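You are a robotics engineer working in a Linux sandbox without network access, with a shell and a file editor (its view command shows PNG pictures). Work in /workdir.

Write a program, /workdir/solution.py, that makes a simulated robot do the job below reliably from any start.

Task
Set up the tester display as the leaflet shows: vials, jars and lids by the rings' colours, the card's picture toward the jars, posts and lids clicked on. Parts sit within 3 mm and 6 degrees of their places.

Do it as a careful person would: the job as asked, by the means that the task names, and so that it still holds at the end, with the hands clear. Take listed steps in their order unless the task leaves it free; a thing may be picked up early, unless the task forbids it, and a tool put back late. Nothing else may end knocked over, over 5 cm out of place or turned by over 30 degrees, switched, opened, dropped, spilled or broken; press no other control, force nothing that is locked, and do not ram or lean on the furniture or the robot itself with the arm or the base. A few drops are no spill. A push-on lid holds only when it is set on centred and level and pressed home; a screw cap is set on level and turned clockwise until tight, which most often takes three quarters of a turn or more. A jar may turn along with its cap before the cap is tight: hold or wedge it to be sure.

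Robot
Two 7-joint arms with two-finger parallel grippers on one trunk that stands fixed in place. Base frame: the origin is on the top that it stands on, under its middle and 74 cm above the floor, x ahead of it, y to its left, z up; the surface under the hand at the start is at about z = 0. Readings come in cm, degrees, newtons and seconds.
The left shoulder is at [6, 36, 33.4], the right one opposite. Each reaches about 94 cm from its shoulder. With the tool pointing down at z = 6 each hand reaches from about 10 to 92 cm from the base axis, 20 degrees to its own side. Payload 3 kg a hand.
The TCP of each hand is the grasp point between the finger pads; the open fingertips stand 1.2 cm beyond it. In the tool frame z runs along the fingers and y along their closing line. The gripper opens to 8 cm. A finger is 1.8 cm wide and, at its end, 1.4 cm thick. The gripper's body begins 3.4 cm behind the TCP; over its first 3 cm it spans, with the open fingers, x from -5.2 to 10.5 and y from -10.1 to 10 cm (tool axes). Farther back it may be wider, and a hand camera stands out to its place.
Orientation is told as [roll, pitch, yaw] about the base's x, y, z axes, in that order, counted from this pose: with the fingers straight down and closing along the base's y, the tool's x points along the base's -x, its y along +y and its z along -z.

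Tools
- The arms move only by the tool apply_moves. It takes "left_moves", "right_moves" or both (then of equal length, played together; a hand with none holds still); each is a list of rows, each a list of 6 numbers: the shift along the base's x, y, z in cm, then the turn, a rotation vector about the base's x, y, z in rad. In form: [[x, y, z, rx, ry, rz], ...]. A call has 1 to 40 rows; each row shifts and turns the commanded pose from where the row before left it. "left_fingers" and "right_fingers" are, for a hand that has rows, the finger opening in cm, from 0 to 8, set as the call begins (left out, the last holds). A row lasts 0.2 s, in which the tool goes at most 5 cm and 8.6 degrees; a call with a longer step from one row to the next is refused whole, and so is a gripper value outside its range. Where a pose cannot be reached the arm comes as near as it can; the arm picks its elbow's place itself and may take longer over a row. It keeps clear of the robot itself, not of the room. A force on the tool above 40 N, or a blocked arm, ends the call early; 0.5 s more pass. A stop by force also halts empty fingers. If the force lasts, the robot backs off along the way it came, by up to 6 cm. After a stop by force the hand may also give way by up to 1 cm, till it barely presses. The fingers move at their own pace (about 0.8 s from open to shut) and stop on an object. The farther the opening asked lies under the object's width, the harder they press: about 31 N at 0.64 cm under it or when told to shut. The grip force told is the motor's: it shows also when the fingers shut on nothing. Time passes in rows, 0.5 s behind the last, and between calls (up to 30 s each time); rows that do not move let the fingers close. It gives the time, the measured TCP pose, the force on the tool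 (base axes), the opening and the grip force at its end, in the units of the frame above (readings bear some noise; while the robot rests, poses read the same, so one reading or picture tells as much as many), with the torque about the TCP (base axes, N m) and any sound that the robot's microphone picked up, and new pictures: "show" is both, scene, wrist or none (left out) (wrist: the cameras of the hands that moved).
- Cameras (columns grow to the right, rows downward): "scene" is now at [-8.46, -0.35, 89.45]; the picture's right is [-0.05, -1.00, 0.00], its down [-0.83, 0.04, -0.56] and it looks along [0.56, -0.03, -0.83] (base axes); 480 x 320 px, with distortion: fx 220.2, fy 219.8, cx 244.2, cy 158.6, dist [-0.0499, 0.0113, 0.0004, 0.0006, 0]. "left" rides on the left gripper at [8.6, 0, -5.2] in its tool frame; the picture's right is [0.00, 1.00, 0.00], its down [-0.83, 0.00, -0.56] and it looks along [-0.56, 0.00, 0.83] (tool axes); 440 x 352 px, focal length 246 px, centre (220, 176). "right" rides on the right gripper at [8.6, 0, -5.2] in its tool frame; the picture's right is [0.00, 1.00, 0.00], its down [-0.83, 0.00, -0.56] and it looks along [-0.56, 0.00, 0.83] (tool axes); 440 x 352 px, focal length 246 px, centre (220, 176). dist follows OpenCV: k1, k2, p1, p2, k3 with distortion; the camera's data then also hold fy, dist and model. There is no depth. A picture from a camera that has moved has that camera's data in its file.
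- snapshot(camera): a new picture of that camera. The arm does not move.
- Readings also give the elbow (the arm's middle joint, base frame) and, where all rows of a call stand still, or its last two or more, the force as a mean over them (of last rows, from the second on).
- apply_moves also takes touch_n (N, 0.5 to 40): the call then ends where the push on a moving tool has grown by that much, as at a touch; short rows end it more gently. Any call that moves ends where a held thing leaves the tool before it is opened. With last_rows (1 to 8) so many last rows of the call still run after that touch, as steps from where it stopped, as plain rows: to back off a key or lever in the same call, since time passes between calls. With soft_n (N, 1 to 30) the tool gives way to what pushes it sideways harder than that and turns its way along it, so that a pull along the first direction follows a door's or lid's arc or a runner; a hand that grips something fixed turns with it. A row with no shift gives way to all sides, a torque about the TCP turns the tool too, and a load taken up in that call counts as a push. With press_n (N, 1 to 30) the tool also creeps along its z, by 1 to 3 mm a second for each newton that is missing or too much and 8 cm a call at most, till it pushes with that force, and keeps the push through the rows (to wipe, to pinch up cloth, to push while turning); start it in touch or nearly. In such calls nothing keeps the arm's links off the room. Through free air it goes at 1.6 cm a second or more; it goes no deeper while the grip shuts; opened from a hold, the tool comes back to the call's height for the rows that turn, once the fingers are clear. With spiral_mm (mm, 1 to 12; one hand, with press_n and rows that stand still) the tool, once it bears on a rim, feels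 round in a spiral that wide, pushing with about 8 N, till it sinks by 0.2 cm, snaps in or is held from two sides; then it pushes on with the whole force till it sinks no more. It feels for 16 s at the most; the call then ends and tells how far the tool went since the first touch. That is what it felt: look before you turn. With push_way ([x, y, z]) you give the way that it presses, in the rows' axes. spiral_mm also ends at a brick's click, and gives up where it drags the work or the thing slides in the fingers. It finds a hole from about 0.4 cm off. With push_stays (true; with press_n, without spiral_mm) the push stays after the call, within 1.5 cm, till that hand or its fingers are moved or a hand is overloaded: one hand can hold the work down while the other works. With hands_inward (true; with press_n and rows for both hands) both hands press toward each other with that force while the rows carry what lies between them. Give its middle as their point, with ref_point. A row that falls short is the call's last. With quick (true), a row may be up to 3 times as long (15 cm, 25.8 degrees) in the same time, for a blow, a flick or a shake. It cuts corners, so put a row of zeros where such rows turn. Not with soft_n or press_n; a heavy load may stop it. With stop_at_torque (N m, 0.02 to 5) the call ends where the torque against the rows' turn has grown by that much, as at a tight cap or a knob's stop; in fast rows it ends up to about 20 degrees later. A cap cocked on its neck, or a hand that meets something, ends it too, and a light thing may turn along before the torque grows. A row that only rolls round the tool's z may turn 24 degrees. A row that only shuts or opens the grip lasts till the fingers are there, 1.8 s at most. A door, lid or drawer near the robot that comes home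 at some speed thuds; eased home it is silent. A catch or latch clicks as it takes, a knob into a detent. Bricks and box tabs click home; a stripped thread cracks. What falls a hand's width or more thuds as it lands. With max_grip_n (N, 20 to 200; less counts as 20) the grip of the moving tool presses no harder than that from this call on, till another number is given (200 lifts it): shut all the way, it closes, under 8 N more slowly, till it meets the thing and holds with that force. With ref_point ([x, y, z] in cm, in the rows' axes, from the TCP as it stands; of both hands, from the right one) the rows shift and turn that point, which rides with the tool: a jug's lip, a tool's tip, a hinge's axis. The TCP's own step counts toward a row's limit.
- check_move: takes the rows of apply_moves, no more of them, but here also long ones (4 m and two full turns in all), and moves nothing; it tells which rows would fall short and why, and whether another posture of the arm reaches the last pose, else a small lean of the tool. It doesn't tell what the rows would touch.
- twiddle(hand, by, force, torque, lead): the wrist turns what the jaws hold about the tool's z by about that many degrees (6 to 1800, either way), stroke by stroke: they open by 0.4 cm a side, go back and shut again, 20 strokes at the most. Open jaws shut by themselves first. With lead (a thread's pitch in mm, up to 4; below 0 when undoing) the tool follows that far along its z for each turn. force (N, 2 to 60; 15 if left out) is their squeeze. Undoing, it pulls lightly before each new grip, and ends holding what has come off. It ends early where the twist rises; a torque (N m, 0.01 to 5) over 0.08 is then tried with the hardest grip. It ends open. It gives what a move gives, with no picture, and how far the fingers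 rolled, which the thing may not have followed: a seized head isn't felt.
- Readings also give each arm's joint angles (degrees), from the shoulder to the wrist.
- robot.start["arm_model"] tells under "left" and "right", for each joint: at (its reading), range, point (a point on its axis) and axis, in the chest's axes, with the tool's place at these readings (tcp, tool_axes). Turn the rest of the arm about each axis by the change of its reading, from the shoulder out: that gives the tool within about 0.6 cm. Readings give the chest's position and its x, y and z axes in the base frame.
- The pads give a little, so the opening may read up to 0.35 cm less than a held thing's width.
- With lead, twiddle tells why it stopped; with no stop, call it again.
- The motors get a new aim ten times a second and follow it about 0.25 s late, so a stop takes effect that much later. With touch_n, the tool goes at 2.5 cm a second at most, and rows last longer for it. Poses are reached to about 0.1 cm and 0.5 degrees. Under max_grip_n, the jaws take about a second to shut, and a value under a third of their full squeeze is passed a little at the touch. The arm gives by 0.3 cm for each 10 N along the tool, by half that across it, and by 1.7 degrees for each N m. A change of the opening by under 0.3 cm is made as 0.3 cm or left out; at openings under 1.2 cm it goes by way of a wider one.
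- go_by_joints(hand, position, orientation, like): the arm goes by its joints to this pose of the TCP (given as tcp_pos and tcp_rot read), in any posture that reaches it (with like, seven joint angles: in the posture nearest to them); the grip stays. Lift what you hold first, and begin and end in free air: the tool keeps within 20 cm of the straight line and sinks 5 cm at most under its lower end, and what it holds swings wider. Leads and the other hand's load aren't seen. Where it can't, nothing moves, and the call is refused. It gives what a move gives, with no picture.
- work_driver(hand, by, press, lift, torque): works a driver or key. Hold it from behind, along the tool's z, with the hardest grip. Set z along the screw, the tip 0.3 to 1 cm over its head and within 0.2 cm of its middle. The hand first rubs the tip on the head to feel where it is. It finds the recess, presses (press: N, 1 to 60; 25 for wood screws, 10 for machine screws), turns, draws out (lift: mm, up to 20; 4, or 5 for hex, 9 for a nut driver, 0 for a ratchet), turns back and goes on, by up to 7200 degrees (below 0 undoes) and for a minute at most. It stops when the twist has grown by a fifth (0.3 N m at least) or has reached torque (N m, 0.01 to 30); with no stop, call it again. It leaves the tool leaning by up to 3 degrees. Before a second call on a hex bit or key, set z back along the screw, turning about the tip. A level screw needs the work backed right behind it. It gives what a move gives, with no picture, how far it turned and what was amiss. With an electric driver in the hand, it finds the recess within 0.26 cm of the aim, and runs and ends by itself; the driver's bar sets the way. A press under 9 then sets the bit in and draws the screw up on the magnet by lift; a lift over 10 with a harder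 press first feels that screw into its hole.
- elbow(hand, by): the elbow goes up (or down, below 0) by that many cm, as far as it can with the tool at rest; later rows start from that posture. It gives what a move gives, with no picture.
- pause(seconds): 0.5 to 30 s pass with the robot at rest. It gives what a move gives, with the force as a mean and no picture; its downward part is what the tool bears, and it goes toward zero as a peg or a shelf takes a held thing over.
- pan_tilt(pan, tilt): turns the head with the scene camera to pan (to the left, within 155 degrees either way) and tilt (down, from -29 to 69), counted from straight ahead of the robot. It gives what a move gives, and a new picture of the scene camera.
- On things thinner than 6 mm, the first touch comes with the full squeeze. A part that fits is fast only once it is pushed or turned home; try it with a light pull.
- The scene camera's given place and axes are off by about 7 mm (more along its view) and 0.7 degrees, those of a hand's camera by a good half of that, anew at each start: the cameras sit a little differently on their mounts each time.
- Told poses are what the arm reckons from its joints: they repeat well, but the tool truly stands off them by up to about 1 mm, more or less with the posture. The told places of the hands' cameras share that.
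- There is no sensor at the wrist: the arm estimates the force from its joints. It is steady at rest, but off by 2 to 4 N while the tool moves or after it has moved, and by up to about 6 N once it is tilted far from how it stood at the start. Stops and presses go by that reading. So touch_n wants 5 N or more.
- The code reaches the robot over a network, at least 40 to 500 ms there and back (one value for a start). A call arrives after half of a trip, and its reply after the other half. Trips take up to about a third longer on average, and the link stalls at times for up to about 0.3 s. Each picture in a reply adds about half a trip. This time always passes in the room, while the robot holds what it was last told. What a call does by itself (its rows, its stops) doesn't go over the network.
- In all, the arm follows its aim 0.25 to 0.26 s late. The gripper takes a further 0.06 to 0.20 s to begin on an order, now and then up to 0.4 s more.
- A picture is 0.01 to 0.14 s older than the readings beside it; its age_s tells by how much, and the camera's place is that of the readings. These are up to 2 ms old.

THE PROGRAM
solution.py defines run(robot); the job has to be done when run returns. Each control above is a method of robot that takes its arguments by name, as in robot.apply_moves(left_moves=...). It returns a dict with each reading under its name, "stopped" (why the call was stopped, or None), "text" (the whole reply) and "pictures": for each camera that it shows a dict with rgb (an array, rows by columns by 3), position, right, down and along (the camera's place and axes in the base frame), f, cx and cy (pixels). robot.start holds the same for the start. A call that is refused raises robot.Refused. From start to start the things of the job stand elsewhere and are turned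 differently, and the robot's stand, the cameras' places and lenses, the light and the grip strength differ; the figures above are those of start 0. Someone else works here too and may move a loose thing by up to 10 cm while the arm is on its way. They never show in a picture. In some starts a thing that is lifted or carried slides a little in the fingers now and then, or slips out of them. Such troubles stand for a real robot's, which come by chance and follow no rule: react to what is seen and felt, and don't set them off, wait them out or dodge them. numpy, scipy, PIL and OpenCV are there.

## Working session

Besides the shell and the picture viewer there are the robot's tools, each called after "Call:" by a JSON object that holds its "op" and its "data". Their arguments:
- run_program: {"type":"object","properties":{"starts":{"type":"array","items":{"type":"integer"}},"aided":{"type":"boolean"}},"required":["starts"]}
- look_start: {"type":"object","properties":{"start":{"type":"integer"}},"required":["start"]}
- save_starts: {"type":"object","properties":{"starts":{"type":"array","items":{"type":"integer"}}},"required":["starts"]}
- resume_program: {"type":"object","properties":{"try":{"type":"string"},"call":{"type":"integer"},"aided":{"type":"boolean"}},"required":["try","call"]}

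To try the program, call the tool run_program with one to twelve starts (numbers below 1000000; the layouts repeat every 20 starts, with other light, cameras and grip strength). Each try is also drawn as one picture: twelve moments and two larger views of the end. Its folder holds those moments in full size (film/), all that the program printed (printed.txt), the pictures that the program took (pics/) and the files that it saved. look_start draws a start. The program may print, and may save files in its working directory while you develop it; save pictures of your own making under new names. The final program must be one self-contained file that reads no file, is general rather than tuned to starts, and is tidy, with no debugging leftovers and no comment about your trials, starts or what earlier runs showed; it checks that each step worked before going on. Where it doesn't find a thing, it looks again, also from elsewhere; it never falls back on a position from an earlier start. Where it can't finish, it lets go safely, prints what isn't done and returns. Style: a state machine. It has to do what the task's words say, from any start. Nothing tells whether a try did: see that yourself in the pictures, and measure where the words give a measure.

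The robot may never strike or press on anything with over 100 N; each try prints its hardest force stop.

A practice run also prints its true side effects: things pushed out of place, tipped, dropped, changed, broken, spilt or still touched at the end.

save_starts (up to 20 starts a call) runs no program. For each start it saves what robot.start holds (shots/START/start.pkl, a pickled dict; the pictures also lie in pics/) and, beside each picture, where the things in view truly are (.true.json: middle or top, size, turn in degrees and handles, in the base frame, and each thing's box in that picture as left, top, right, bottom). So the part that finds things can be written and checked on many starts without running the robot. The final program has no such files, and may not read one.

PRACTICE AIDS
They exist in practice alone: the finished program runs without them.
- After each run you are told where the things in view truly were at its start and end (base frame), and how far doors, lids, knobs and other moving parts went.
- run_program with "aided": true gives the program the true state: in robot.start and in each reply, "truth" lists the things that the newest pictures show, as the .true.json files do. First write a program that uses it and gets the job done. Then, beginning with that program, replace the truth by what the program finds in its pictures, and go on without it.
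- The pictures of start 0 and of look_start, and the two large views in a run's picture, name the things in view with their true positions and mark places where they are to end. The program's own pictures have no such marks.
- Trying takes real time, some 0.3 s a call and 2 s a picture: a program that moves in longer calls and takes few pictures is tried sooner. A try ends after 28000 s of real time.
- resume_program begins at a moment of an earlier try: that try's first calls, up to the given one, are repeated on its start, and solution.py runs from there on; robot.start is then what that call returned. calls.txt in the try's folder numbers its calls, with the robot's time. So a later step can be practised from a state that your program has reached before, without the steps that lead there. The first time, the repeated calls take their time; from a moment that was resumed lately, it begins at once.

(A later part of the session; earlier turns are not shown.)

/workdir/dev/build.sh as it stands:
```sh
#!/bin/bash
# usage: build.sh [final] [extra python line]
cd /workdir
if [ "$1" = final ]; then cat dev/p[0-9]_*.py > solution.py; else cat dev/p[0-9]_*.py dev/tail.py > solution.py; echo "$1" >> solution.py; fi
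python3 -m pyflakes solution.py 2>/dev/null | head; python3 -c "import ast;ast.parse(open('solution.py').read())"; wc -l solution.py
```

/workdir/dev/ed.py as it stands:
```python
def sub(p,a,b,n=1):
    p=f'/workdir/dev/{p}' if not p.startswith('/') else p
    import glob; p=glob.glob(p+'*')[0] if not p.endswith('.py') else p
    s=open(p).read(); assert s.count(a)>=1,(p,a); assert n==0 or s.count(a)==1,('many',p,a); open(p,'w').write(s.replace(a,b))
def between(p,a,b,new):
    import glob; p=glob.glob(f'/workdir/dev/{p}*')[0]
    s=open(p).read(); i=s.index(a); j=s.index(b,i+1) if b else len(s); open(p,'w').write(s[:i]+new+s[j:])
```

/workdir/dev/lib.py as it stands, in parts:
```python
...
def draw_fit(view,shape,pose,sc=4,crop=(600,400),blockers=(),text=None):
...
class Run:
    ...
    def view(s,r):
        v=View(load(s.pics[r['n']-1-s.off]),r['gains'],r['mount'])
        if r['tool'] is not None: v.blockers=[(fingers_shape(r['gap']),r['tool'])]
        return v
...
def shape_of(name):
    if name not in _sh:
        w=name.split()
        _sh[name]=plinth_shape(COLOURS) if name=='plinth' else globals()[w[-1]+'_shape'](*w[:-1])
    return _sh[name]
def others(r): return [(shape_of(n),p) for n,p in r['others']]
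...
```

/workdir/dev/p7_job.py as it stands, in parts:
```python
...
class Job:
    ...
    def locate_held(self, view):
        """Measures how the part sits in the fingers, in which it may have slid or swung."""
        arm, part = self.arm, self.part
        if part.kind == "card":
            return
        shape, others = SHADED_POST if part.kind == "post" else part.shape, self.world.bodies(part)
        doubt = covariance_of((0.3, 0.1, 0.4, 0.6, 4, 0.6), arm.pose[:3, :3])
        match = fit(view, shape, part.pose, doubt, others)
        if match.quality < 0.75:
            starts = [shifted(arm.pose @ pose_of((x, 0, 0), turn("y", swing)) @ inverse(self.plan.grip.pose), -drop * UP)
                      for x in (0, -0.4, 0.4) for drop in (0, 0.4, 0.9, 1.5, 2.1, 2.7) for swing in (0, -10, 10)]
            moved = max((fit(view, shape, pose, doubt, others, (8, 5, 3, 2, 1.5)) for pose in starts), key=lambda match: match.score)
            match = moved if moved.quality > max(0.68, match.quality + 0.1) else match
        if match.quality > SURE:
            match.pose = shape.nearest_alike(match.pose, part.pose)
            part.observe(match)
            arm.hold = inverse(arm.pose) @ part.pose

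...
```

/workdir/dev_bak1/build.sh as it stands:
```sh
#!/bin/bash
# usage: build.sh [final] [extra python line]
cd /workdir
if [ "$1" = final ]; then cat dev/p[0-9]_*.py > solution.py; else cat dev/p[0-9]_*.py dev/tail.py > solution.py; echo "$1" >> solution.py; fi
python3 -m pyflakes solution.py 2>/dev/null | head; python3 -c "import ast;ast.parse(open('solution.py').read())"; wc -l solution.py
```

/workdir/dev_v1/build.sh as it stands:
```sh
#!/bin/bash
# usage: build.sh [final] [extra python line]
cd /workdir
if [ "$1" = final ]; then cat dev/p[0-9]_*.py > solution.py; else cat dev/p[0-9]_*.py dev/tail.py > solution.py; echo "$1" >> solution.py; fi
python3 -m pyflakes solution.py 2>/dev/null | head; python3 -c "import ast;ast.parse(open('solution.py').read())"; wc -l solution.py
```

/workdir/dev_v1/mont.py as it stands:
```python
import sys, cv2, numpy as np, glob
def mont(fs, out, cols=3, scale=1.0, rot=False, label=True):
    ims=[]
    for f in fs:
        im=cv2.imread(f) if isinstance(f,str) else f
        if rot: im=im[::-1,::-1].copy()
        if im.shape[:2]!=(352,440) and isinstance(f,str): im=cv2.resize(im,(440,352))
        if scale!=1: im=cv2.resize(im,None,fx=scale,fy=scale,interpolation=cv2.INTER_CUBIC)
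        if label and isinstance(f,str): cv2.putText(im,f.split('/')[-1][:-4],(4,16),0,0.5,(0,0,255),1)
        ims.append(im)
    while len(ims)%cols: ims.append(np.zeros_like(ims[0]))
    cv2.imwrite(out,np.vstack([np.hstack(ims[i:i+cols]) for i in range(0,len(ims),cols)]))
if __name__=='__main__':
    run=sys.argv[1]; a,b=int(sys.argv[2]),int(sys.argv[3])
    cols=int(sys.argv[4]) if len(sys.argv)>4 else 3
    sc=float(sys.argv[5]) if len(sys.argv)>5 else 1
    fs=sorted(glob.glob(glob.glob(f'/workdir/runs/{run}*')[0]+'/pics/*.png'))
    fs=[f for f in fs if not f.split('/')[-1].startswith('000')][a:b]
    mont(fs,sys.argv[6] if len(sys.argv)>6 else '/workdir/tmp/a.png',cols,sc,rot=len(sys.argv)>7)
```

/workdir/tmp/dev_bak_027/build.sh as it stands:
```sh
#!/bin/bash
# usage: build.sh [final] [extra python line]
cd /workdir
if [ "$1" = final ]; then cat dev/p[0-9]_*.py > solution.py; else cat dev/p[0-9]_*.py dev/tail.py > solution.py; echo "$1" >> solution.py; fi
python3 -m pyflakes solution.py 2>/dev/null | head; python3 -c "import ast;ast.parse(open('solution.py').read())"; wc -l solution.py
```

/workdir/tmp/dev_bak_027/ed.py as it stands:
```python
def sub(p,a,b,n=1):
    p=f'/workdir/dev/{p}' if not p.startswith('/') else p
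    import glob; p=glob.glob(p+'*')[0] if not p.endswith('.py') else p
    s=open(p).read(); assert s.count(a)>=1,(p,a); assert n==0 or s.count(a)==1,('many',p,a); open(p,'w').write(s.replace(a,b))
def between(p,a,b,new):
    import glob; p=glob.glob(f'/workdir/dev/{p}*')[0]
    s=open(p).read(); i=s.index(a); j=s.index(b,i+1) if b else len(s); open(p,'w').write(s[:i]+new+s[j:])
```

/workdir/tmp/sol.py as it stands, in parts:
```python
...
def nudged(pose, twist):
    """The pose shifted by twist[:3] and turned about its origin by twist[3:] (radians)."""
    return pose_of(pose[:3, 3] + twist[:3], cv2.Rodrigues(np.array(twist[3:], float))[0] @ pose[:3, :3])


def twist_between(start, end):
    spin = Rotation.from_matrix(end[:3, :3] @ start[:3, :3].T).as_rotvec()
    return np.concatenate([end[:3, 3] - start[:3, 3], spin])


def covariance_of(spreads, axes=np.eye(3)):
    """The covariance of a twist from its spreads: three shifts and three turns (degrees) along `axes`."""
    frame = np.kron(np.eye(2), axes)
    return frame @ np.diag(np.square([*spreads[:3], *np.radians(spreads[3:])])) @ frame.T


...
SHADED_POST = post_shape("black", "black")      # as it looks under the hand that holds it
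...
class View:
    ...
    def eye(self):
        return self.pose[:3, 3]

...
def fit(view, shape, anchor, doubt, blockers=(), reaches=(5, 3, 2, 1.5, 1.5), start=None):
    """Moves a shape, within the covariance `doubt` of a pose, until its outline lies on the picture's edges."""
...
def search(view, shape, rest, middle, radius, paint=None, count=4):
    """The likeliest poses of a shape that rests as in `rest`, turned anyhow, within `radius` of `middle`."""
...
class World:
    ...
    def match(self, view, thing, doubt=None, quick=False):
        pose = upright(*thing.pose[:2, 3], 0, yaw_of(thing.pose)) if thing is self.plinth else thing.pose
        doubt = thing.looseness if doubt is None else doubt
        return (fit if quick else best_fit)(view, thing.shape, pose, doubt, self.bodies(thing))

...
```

```bash
cd /workdir/dev && sed -n 335,400p ../runs/028_start44/log.txt | cut -c1-220; cat > e8.py <<'E'
from lib import *
R=Run('028_start44')
ims=[]
for r in R.rec:
    if r['kind']=='held' and r['thing']=='purple vial':
        v=R.view(r)
        ims.append(draw_fit(v,shape_of('purple vial'),r['pose'],4,(420,460),others(r),f"{r['n']} q{r['q']:.2f}"))
cv2.imwrite('/workdir/tmp/a.png',np.vstack([np.hstack(ims[:3]),np.hstack(ims[3:6])]))
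E
python3 e8.py
```

```text
[169   358s r 387]     go_by r 0  [67.38, -43.54, 33.97] [-0.2, -19.5, -179.7] F [-0.8, 0.3, -0.2] g 7.97 J [-8, 26, 2, 79, -3, 94, -186] ez 58.3  
[170   360s r 388]     apply r 6 {'right_fingers': 8.0} [67.41, -43.57, 12.36] [-0.2, -19.5, -179.8] F [0.0, 1.1, 1.1] g 7.97 J [-7, 38, 1, 93, -3, 69, -185] ez 53.4  
[171   360s r 389]     pic 40 right
[171   360s r 389]   match 40 purple vial q0.95 v1.00 (63.28,-43.62,0.91) y-9.5 t88.8 d [-0.1  -0.05 -0.29]
[171   360s r 390]   plan purple vial (63.42,-43.61,1.07) y-10.7 t89.0 ('right', (4.0, 2.2, 0, 0, -70, 0.55, 1.3), -180, 135, np.float64(2.66)) 1.0s
[172   364s r 392]     apply r 6 {'right_fingers': 3.5} [67.45, -43.65, 4.44] [-0.1, -19.0, -179.8] F [-2.6, 1.4, 1.0] g 3.49 J [-8, 46, 1, 92, -4, 61, -185] ez 49.7  
[173   364s r 393]     pic 41 right
[173   364s r 393]   match 41 purple vial q0.85 v1.00 (63.35,-43.63,1.08) y-5.2 t88.9 d [-0.06 -0.02  0.01]
[173   364s r 393] == grasp purple vial 
[174   366s r 395]     apply r 6 {'touch_n': 9} [67.37, -43.61, 1.64] [-0.2, -19.0, -179.8] F [-1.1, 0.3, 0.5] g 3.49 J [-8, 49, 2, 91, -4, 59, -184] ez 48.12  
[175   368s r 396]     apply r 1 {'right_fingers': 0.0} [67.37, -43.62, 1.66] [-0.1, -19.0, -179.8] F [-1.1, 0.1, 0.9] g 2.07 J [-8, 49, 2, 91, -4, 59, -184] ez 48.12  
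[176   370s r 398]     apply r 4  [67.35, -43.64, 4.65] [-0.2, -19.0, -179.8] F [-2.1, 2.2, -2.3] g 2.07 J [-8, 45, 2, 92, -4, 61, -184] ez 49.79  
[176   370s r 398] == carry purple vial 
[177   372s r 401]     apply r 7  [67.38, -43.65, 23.74] [-0.2, -19.0, -179.8] F [-0.2, 0.9, -2.6] g 2.07 J [-8, 29, 2, 89, -3, 81, -185] ez 57.09  
[178   376s r 406]     apply r 17  [45.03, -5.67, 23.79] [-0.1, 69.9, 135.4] F [1.0, 1.0, 0.1] g 2.07 J [24, 15, 37, 129, -72, 89, -35] ez 62.19  
[178   376s r 406] == align purple vial 
[179   376s r 406]     pic 42 right
[179   376s r 407]   held purple vial q0.76 v0.79 meas [-0.1   0.07 -0.02  0.14 -0.44  0.37] sd [0.12 0.08 0.1  0.88 0.7  0.73] used [-0.04  0.03 -0.03  0.04 -0.29  0.11]
[179   376s r 407]   match 42 plinth q0.83 v0.34 (54.09,-6.24,-0.04) y170.0 t0.1 d [-0.2  -0.11 -0.03]
[179   376s r 407]   match 42 riser q0.93 v0.64 (53.88,-7.63,1.37) y170.2 t0.1 d [ 0.04 -0.    0.01]
[180   383s r 414]     apply r 24 {'touch_n': 15} [45.13, -5.73, 11.8] [-0.2, 69.9, 135.3] F [-1.6, 1.2, 5.0] g 2.07 J [28, 33, 31, 125, -80, 90, -23] ez 56.2  
[181   383s r 414]     pic 43 right
[181   383s r 416]   held purple vial q0.85 v0.83 meas [-0.6   0.05 -0.08  0.03 -4.84  0.04] sd [0.13 0.08 0.1  0.9  0.71 0.73] used [-0.6   0.05 -0.08  0.03 -4.84  0.04]
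[181   383s r 416]   match 43 plinth q0.96 v0.52 (54.15,-6.22,-0.07) y169.9 t0.2 d [ 0.06  0.02 -0.03]
[181   383s r 416]   match 43 riser q0.86 v0.73 (53.93,-7.61,1.38) y170.3 t0.2 d [-0.01 -0.01  0.03]
[181   383s r 416] == carry purple vial 
[182   387s r 420]     apply r 2  [45.12, -5.73, 16.23] [0.1, 70.0, 135.5] F [-0.6, 0.3, 1.1] g 2.07 J [27, 26, 33, 127, -77, 90, -27] ez 58.81  
[183   388s r 422]     apply r 3  [45.22, -5.46, 16.29] [0.1, 75.1, 120.8] F [-0.6, -0.9, 3.6] g 2.07 J [32, 35, 30, 115, -68, 104, -24] ez 55.4  
[183   388s r 422] == align purple vial 
[184   388s r 423]     pic 44 right
[184   388s r 424]   held purple vial q0.72 v0.79 meas [ 0.54 -0.02  0.07  0.04  4.51  0.19] sd [0.12 0.08 0.1  0.88 0.69 0.73] used [ 0.54 -0.02  0.07  0.04  4.51  0.19]
[184   388s r 424]   match 44 plinth q0.96 v0.36 (54.17,-6.21,-0.10) y169.9 t0.1 d [ 0.02  0.   -0.03]
[184   388s r 424]   match 44 riser q0.85 v0.64 (53.95,-7.61,1.34) y170.3 t0.2 d [-0.   -0.01 -0.01]
[185   392s r 428]     apply r 1  [45.3, -5.64, 16.19] [1.2, 70.5, 121.9] F [-1.5, 0.1, 2.4] g 2.07 J [29, 32, 31, 117, -67, 99, -25] ez 56.4  
[186   395s r 431]     apply r 9 {'touch_n': 15} [45.35, -5.61, 11.77] [1.0, 70.4, 121.7] F [-2.9, -0.4, 2.5] g 2.07 J [31, 38, 29, 115, -69, 98, -22] ez 53.9  
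[187   395s r 432]     pic 45 right
[187   395s r 433]   held purple vial q0.72 v0.79 meas [ 0.    0.02 -0.04 -0.07 -0.09 -0.19] sd [0.12 0.08 0.1  0.88 0.69 0.73] used [ 0.    0.01 -0.02 -0.03 -0.05 -0.1 ]
[187   395s r 433]   match 45 plinth q0.99 v0.38 (54.15,-6.17,-0.10) y169.9 t0.1 d [-0.02  0.04  0.01]
[187   395s r 434]   match 45 riser q0.87 v0.76 (53.92,-7.56,1.36) y170.2 t0.2 d [-0.01  0.01  0.02]
[188   398s r 437]     apply r 4 {'touch_n': 15} [45.34, -5.62, 10.24] [0.9, 70.4, 121.7] F [0.9, -1.2, 2.2] g 2.07 J [31, 40, 28, 114, -69, 98, -21] ez 52.91  
[189   398s r 438]     pic 46 right
[189   398s r 438]   held purple vial q0.81 v0.83 meas [-0.48  0.04 -0.05 -0.15 -3.91 -0.49] sd [0.13 0.08 0.1  0.89 0.71 0.73] used [-0.48  0.04 -0.05 -0.15 -3.91 -0.49]
[189   398s r 438]   match 46 plinth q0.99 v0.34 (54.15,-6.19,-0.05) y170.0 t0.1 d [ 0.   -0.01  0.04]
[189   398s r 439]   match 46 riser q0.82 v0.76 (53.93,-7.57,1.41) y170.2 t0.1 d [0.01 0.01 0.  ]
[190   401s r 441]     apply r 1 {'touch_n': 15} [45.3, -5.57, 10.61] [-0.6, 74.3, 120.2] F [0.0, 0.5, 1.2] g 2.07 J [34, 41, 27, 113, -70, 102, -20] ez 52.3  
[191   401s r 441]     pic 47 right
[191   401s r 443]   held purple vial q0.75 v0.79 meas [ 0.46 -0.03  0.02  0.12  3.86  0.37] sd [0.12 0.08 0.1  0.88 0.69 0.73] used [ 0.24 -0.02  0.01  0.07  1.99  0.2 ]
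[191   401s r 443]   match 47 plinth q0.98 v0.34 (54.15,-6.19,-0.08) y169.9 t0.1 d [ 0.   -0.   -0.03]
[191   401s r 443]   match 47 riser q0.80 v0.76 (53.93,-7.56,1.40) y170.2 t0.1 d [-0.    0.02  0.01]
[191   401s r 443] == insert purple vial 
[192   404s r 446]     apply r 1  [45.27, -5.59, 9.95] [0.1, 72.4, 120.9] F [0.2, 1.9, 1.7] g 2.07 J [33, 41, 28, 113, -70, 100, -20] ez 52.3  
[193   405s r 447]     apply r 1  [45.28, -5.61, 9.79] [0.1, 72.4, 120.9] F [0.5, 1.2, 2.1] g 2.07 J [33, 42, 28, 113, -70, 100, -20] ez 52.19  
[194   408s r 451]     apply r 8 {'touch_n': 7.0} [45.28, -5.56, 8.19] [0.1, 72.4, 120.9] F [-1.0, 0.8, 4.5] g 2.07 J [32, 44, 28, 112, -71, 100, -19] ez 50.98 STOP stopped in row 8 (right hand): the force on the tool ch
[194   408s r 451] == release purple vial h-0.27 off [0.07 0.07]
[195   409s r 453]     apply r 1 {'right_fingers': 4.800000000000001} [45.28, -5.56, 8.19] [0.1, 72.4, 120.9] F [-0.8, 0.7, 4.3] g 4.78 J [32, 44, 28, 112, -71, 100, -19] ez 50.98  
[196   411s r 454]     apply r 5  [45.27, -5.65, 17.23] [0.2, 72.4, 121.0] F [0.2, -0.8, 0.4] g 4.78 J [30, 32, 31, 117, -67, 101, -26] ez 56.59  
[196   411s r 454] == verify purple vial h-0.27 off [0.07 0.07]
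[197   411s r 455]     pic 48 right
[197   411s r 455]   match 48 plinth q0.97 v0.32 (54.13,-6.21,-0.08) y169.9 t0.2 d [-0.02 -0.02 -0.01]
[197   411s r 455]   match 48 riser q0.89 v0.75 (53.95,-7.61,1.39) y170.3 t0.2 d [ 0.04 -0.04 -0.  ]
[197   411s r 455]   match 48 purple vial q0.85 v0.90 (45.40,-6.09,4.13) y122.4 t0.3 d [ 0.02  0.05 -0.09]
[197   411s r 455] == choose_part purple vial 
[197   411s r 456]   plan pink vial (67.27,-27.64,0.09) y-1.7 t0.8 ('right', (3.6, 2.2, 0.0, 0.0, 10, 0.0, 0.0), -167, -137, np.float64(1.36)) 0.2s
[197   411s r 457]   plan teal vial (54.39,-48.04,0.64) y-2.1 t0.4 ('right', (3.9, 2.2, 0.0, 0.0, -38, 0.0, 0.9), 13, 58, np.float64(2.06)) 1.6s
[197   411s r 459]   plan orange vial (58.22,-28.55,0.66) y2.1 t0.5 ('left', (3.6, 2.2, 0.0, 0.0, 10, 0.0, 0.0), -58, -103, np.float64(1.98)) 1.6s
[197   411s r 459] == approach pink vial 
```

View /workdir/tmp/a.png

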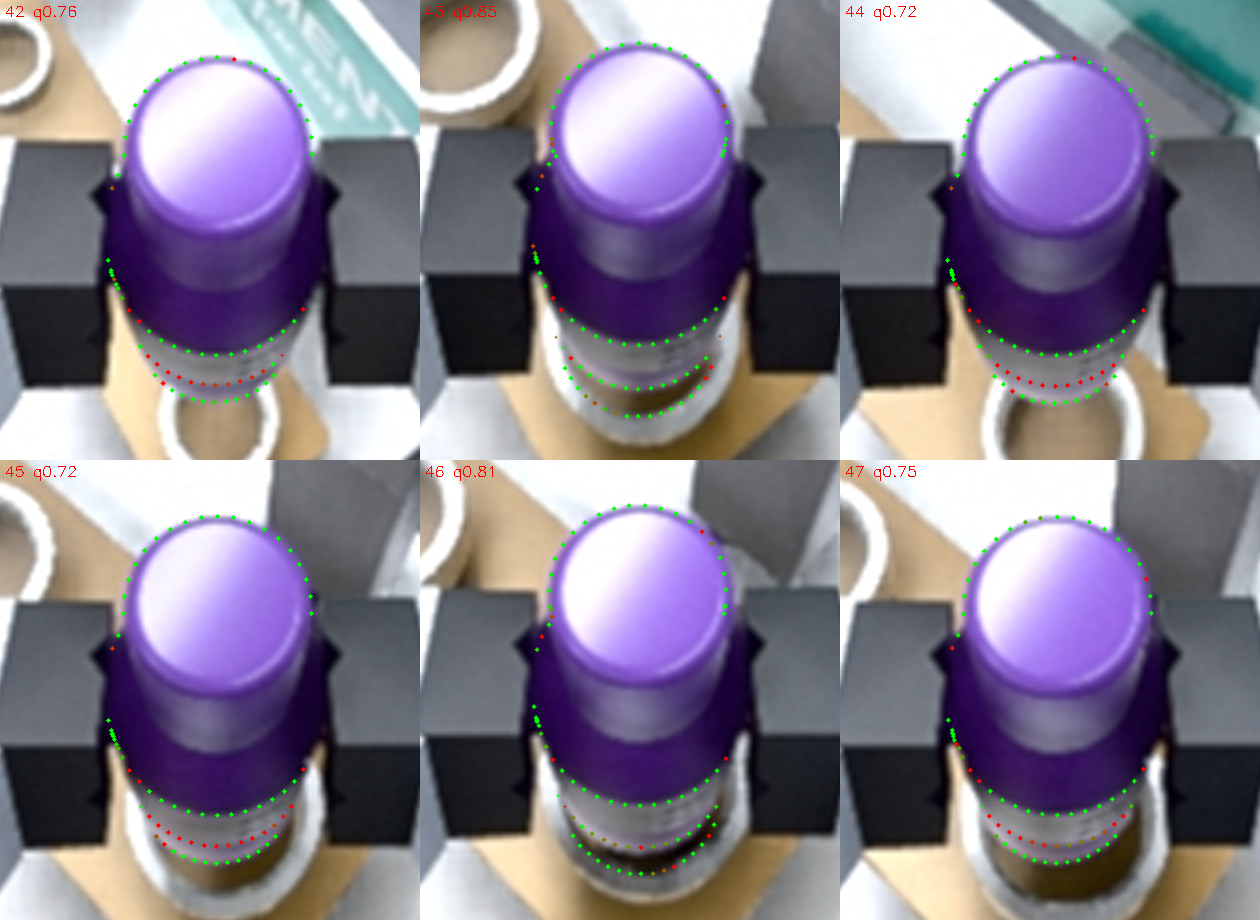

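```bash
cd /workdir/dev && cat > e9.py <<'E'
from lib import *
import re
from multiprocessing import Pool
def one(d):
    R=Run(d); out=[]
    held=[r for r in R.rec if r['kind']=='held']
    lines=[l for l in open(d+'/log.txt') if '   held ' in l]
    if len(lines)!=len(held): return [f'{d} mismatch']
    for r,l in zip(held,lines):
        meas=np.array(re.search(r'meas \[([^\]]*)\]',l)[1].split(),float)
        if np.linalg.norm(meas[:3])<.3 and abs(meas[4])<2: continue
        f=np.kron(np.eye(2),r['tool'][:3,:3]); tw=f@(meas/[1,1,1,57.3,57.3,57.3])
        p0=nudged(r['pose'],-tw)
        shape=SHADED_POST if r['thing']=='post' else shape_of(r['thing'])
        doubt=covariance_of((0.3,0.1,0.4,0.6,4,0.6),r['tool'][:3,:3])
        m=fit(R.view(r),shape,p0,doubt,others(r))
        out.append(f"{d[-11:]} {r['n']} {r['thing']:12s} first q{m.quality:.2f} final q{r['q']:.2f} meas {meas} world dz {tw[2]:.2f} firstd {np.linalg.norm(twist_between(m.pose,r['pose'])[:3]):.2f}")
    return out
with Pool(4) as p:
    for o in p.map(one,sorted(glob.glob('/workdir/runs/02[0-8]_*'))):
        for l in o: print(l)
E
python3 e9.py
```

```text
multiprocessing.pool.RemoteTraceback: 
"""
Traceback (most recent call last):
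  File "/workdir/dev/e9.py", line 5, in one
    R=Run(d); out=[]
  File "/workdir/dev/lib.py", line 45, in __init__
    s.rec=pickle.load(open(s.dir+'/rec.pkl','rb'))
                      ~~~~^^^^^^^^^^^^^^^^^^^^^^^
FileNotFoundError: [Errno 2] No such file or directory: '/workdir/runs/022_start38/rec.pkl'
"""

The above exception was the direct cause of the following exception:

Traceback (most recent call last):
  File "/workdir/dev/e9.py", line 20, in <module>
    for o in p.map(one,sorted(glob.glob('/workdir/runs/02[0-8]_*'))):
             ~~~~~^^^^^^^^^^^^^^^^^^^^^^^^^^^^^^^^^^^^^^^^^^^^^^^^^^
FileNotFoundError: [Errno 2] No such file or directory: '/workdir/runs/022_start38/rec.pkl'
```

```bash
cd /workdir/dev && sed -i "s#glob.glob('/workdir/runs/02\[0-8\]_\*')#[f[:-8] for f in glob.glob('/workdir/runs/0[12]*/rec.pkl') if int(f.split('/')[-2][:3])>=15]#" e9.py && python3 e9.py
```

```text
015_start10 73 orange lid   first q0.83 final q0.80 meas [ 0.03  0.03 -0.01 -0.05  3.62 -0.  ] world dz 0.01 firstd 0.15
015_start10 78 pink lid     first q0.97 final q0.94 meas [ 0.05  0.03 -0.07  0.07  2.63 -0.04] world dz 0.06 firstd 0.13
015_start11 23 post         first q0.78 final q0.73 meas [-0.28 -0.06  0.25 -0.16 -1.55  0.02] world dz -0.25 firstd 0.33
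015_start11 49 purple vial  first q0.95 final q0.95 meas [-0.28 -0.02  0.15  0.19  0.7  -0.05] world dz -0.10 firstd 0.00
015_start11 64 purple jar   first q0.17 final q0.84 meas [-0.05 -0.    0.51  0.02  0.92 -0.02] world dz -0.50 firstd 0.53
/015_start4 20 post         first q0.85 final q0.85 meas [-0.31  0.01  0.23  0.2  -1.35 -0.06] world dz -0.23 firstd 0.36
/015_start4 43 purple vial  first q0.07 final q0.81 meas [ 0.11 -0.11  0.48 -0.12 -2.21  0.19] world dz -0.37 firstd 0.42
/015_start5 72 purple lid   first q0.89 final q0.82 meas [ 0.14 -0.01 -0.05  0.47  7.02 -0.17] world dz 0.03 firstd 0.13
/015_start5 78 teal lid     first q0.23 final q0.47 meas [ 0.13 -0.05  1.21  0.01 26.23 -0.  ] world dz -1.22 firstd 1.34
/015_start7 47 teal vial    first q0.13 final q0.96 meas [-0.06  0.07  1.46  0.19 -3.11 -0.02] world dz -1.43 firstd 1.41
/015_start8 37 pink vial    first q0.21 final q0.88 meas [ 0.25  0.1   0.24 -0.19  1.56  0.25] world dz -0.34 firstd 0.41
016_start22 44 teal vial    first q0.81 final q0.84 meas [-0.23  0.02 -0.07  0.1  -2.42  0.2 ] world dz -0.19 firstd 0.00
016_start24 39 purple vial  first q0.73 final q0.76 meas [-0.33 -0.02 -0.   -0.2  -2.07 -0.51] world dz -0.31 firstd 0.24
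016_start24 52 orange vial  first q0.73 final q0.84 meas [ 0.34  0.    0.01 -0.04  2.91 -0.12] world dz 0.31 firstd 0.21
016_start29 51 teal vial    first q0.71 final q0.71 meas [-0.41 -0.03  0.32 -0.54 -1.65  0.57] world dz 0.09 firstd 0.00
016_start29 52 teal vial    first q0.71 final q0.71 meas [-0.05  0.07  0.02 -0.57  2.28  0.67] world dz 0.02 firstd 0.00
017_start13 39 teal vial    first q0.77 final q0.77 meas [-0.32  0.07  0.25  0.13  0.42 -0.15] world dz 0.07 firstd 0.01
017_start13 44 purple vial  first q0.94 final q0.92 meas [-0.26  0.04  0.16  0.12  1.13 -0.03] world dz -0.11 firstd 0.00
017_start13 73 pink jar     first q0.30 final q0.90 meas [ 0.03 -0.03  0.57  0.22  0.98  0.02] world dz -0.57 firstd 0.59
017_start20 43 orange vial  first q0.69 final q0.83 meas [-0.76  0.03 -0.07 -0.59 -5.12 -2.11] world dz -0.69 firstd 0.80
017_start20 44 orange vial  first q0.78 final q0.71 meas [0.55 0.02 0.08 0.13 4.93 0.28] world dz 0.51 firstd 0.10
017_start24 38 purple vial  first q0.77 final q0.76 meas [-0.49 -0.08 -0.1  -0.26 -2.41 -0.61] world dz -0.42 firstd 0.01
017_start24 39 purple vial  first q0.87 final q0.86 meas [-0.35  0.01  0.07 -0.3  -1.53 -0.89] world dz -0.35 firstd 0.01
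020_start15 43 purple vial  first q0.93 final q0.93 meas [-0.36  0.01  0.2   0.16  0.51 -0.02] world dz -0.14 firstd 0.00
020_start19 40 teal vial    first q0.89 final q0.89 meas [-0.4  -0.08 -0.09  0.08 -2.59  0.35] world dz -0.34 firstd 0.01
020_start19 49 purple vial  first q0.94 final q0.94 meas [-0.28  0.11  0.07  0.21  0.43 -0.02] world dz -0.02 firstd 0.00
020_start21 24 post         first q0.67 final q0.83 meas [-0.21  0.02  0.18  0.1  -2.16 -0.05] world dz -0.05 firstd 0.04
020_start21 41 pink vial    first q0.93 final q0.93 meas [-0.28 -0.07  0.12  0.03  0.77 -0.02] world dz -0.07 firstd 0.00
020_start21 56 teal vial    first q0.87 final q0.87 meas [-0.23 -0.12  0.21  0.15  1.11 -0.03] world dz -0.17 firstd 0.00
023_start25 81 orange lid   first q0.13 final q0.95 meas [ 0.1  -0.02  0.47  0.14  1.22 -0.06] world dz -0.48 firstd 0.46
025_start27 28 post         first q0.41 final q0.68 meas [-0.82 -0.02  0.02 -0.13 -3.05 -0.41] world dz -0.80 firstd 0.70
025_start28 61 pink vial    first q0.81 final q0.84 meas [-0.01  0.1  -0.17 -0.4   3.37  0.47] world dz 0.12 firstd 0.00
025_start30 54 teal vial    first q0.86 final q0.86 meas [-0.17  0.02  0.18  0.09  2.08 -0.05] world dz -0.15 firstd 0.01
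025_start30 83 orange vial  first q0.70 final q0.73 meas [ 0.34 -0.02 -0.09 -0.1   2.06 -0.31] world dz 0.35 firstd 0.04
025_start30 98 orange jar   first q0.69 final q0.82 meas [-0.18 -0.04  0.03  0.3  -2.83  0.3 ] world dz -0.17 firstd 0.18
027_start40 42 teal vial    first q0.85 final q0.85 meas [-0.13 -0.06  0.17 -1.01  3.89  0.31] world dz -0.14 firstd 0.00
027_start41 40 pink vial    first q0.94 final q0.94 meas [-0.28  0.08  0.14  0.33  0.6  -0.06] world dz -0.09 firstd 0.00
027_start41 45 purple vial  first q0.97 final q0.97 meas [-0.39  0.09  0.09 -0.06  0.16  0.01] world dz -0.02 firstd 0.00
027_start42 25 post         first q0.87 final q0.67 meas [-0.83 -0.09  1.04  0.55 -9.73  0.71] world dz -1.04 firstd 1.41
027_start42 32 post         first q0.17 final q0.63 meas [ 0.63  0.13 -0.16 -1.15  3.3  -0.09] world dz 0.26 firstd 0.68
027_start42 40 post         first q0.16 final q0.62 meas [ 0.68  0.02 -0.41 -0.35  4.86 -0.47] world dz 0.50 firstd 0.04
027_start46 50 purple vial  first q0.94 final q0.94 meas [-0.28 -0.    0.12  0.45  0.99 -0.06] world dz -0.07 firstd 0.00
027_start47 33 post         first q0.87 final q0.78 meas [-0.34 -0.26  0.29  1.37 -3.51 -0.06] world dz -0.29 firstd 0.44
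027_start47 39 post         first q0.80 final q0.82 meas [-0.65  0.12 -0.17  0.1  -4.74  0.19] world dz 0.13 firstd 0.02
027_start47 45 post         first q0.82 final q0.74 meas [-0.74 -0.18  0.27  0.08 -6.9  -0.18] world dz -0.39 firstd 0.61
027_start47 47 post         first q0.87 final q0.78 meas [ 0.2   0.01 -0.42  0.27  1.35  0.15] world dz 0.45 firstd 0.11
027_start47 51 post         first q0.67 final q0.71 meas [-0.84  0.2  -0.41 -0.51 -6.68 -0.17] world dz 0.17 firstd 0.19
027_start47 57 post         first q0.51 final q0.70 meas [-0.49 -0.23 -0.19  0.66 -5.58  0.02] world dz -0.03 firstd 0.79
027_start47 64 post         first q0.47 final q0.65 meas [-0.59  0.13 -0.73 -0.68 -8.65  0.4 ] world dz 0.32 firstd 0.55
027_start47 67 post         first q0.64 final q0.70 meas [-0.3   0.04  0.08 -0.06 -0.22 -0.39] world dz -0.22 firstd 0.03
027_start47 69 post         first q0.61 final q0.64 meas [-0.34 -0.01 -0.75 -0.4  -7.96  0.53] world dz 0.34 firstd 0.46
027_start47 71 post         first q0.46 final q0.65 meas [-0.34  0.01 -0.07 -0.41 -2.05  0.37] world dz -0.17 firstd 0.25
027_start47 73 post         first q0.57 final q0.71 meas [ 0.44 -0.23  0.11  2.    2.74  0.29] world dz 0.20 firstd 1.03
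027_start48 23 post         first q0.79 final q0.62 meas [-0.22 -0.07  0.1   0.51 -2.27 -1.26] world dz -0.10 firstd 0.35
027_start50 33 riser        first q0.29 final q0.64 meas [ 0.23 -0.06 -0.32 -0.04 -0.16 -1.64] world dz 0.32 firstd 0.25
027_start51 56 teal vial    first q0.86 final q0.86 meas [-0.3   0.03  0.19  0.15  1.04 -0.04] world dz -0.14 firstd 0.00
028_start42 52 teal vial    first q0.59 final q0.71 meas [ 0.39  0.04  0.06 -0.17  3.86 -0.47] world dz 0.35 firstd 0.46
028_start42 53 teal vial    first q0.67 final q0.68 meas [-0.67  0.   -0.04  0.14 -5.52  0.34] world dz -0.60 firstd 0.02
028_start43 100 pink lid     first q0.61 final q0.96 meas [ 0.09 -0.1   0.37 -0.11  0.75  0.02] world dz -0.38 firstd 0.10
028_start44 43 purple vial  first q0.74 final q0.85 meas [-0.6   0.05 -0.08  0.03 -4.84  0.04] world dz -0.54 firstd 0.53
028_start44 44 purple vial  first q0.57 final q0.72 meas [ 0.54 -0.02  0.07  0.04  4.51  0.19] world dz 0.50 firstd 0.64
028_start44 46 purple vial  first q0.86 final q0.81 meas [-0.48  0.04 -0.05 -0.15 -3.91 -0.49] world dz -0.44 firstd 0.01
028_start44 47 purple vial  first q0.75 final q0.75 meas [ 0.46 -0.03  0.02  0.12  3.86  0.37] world dz 0.44 firstd 0.00
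028_start45 61 teal vial    first q0.84 final q0.84 meas [-0.21 -0.03  0.23 -0.05  1.69  0.01] world dz -0.19 firstd 0.00
028_start47 41 purple vial  first q0.91 final q0.88 meas [-0.28 -0.12  0.14 -0.13  1.42  0.02] world dz -0.09 firstd 0.11
```

```bash
cd /workdir/dev && python3 - <<'E'
from ed import *
sub('p7','match = moved if moved.quality > max(0.68, match.quality + 0.1) else match','match = moved if moved.quality > max(0.68, match.quality + 0.2) else match')
E
./build.sh "_STOP = lambda job, name: job.setbacks > 14"
```

```text
2093 solution.py
```

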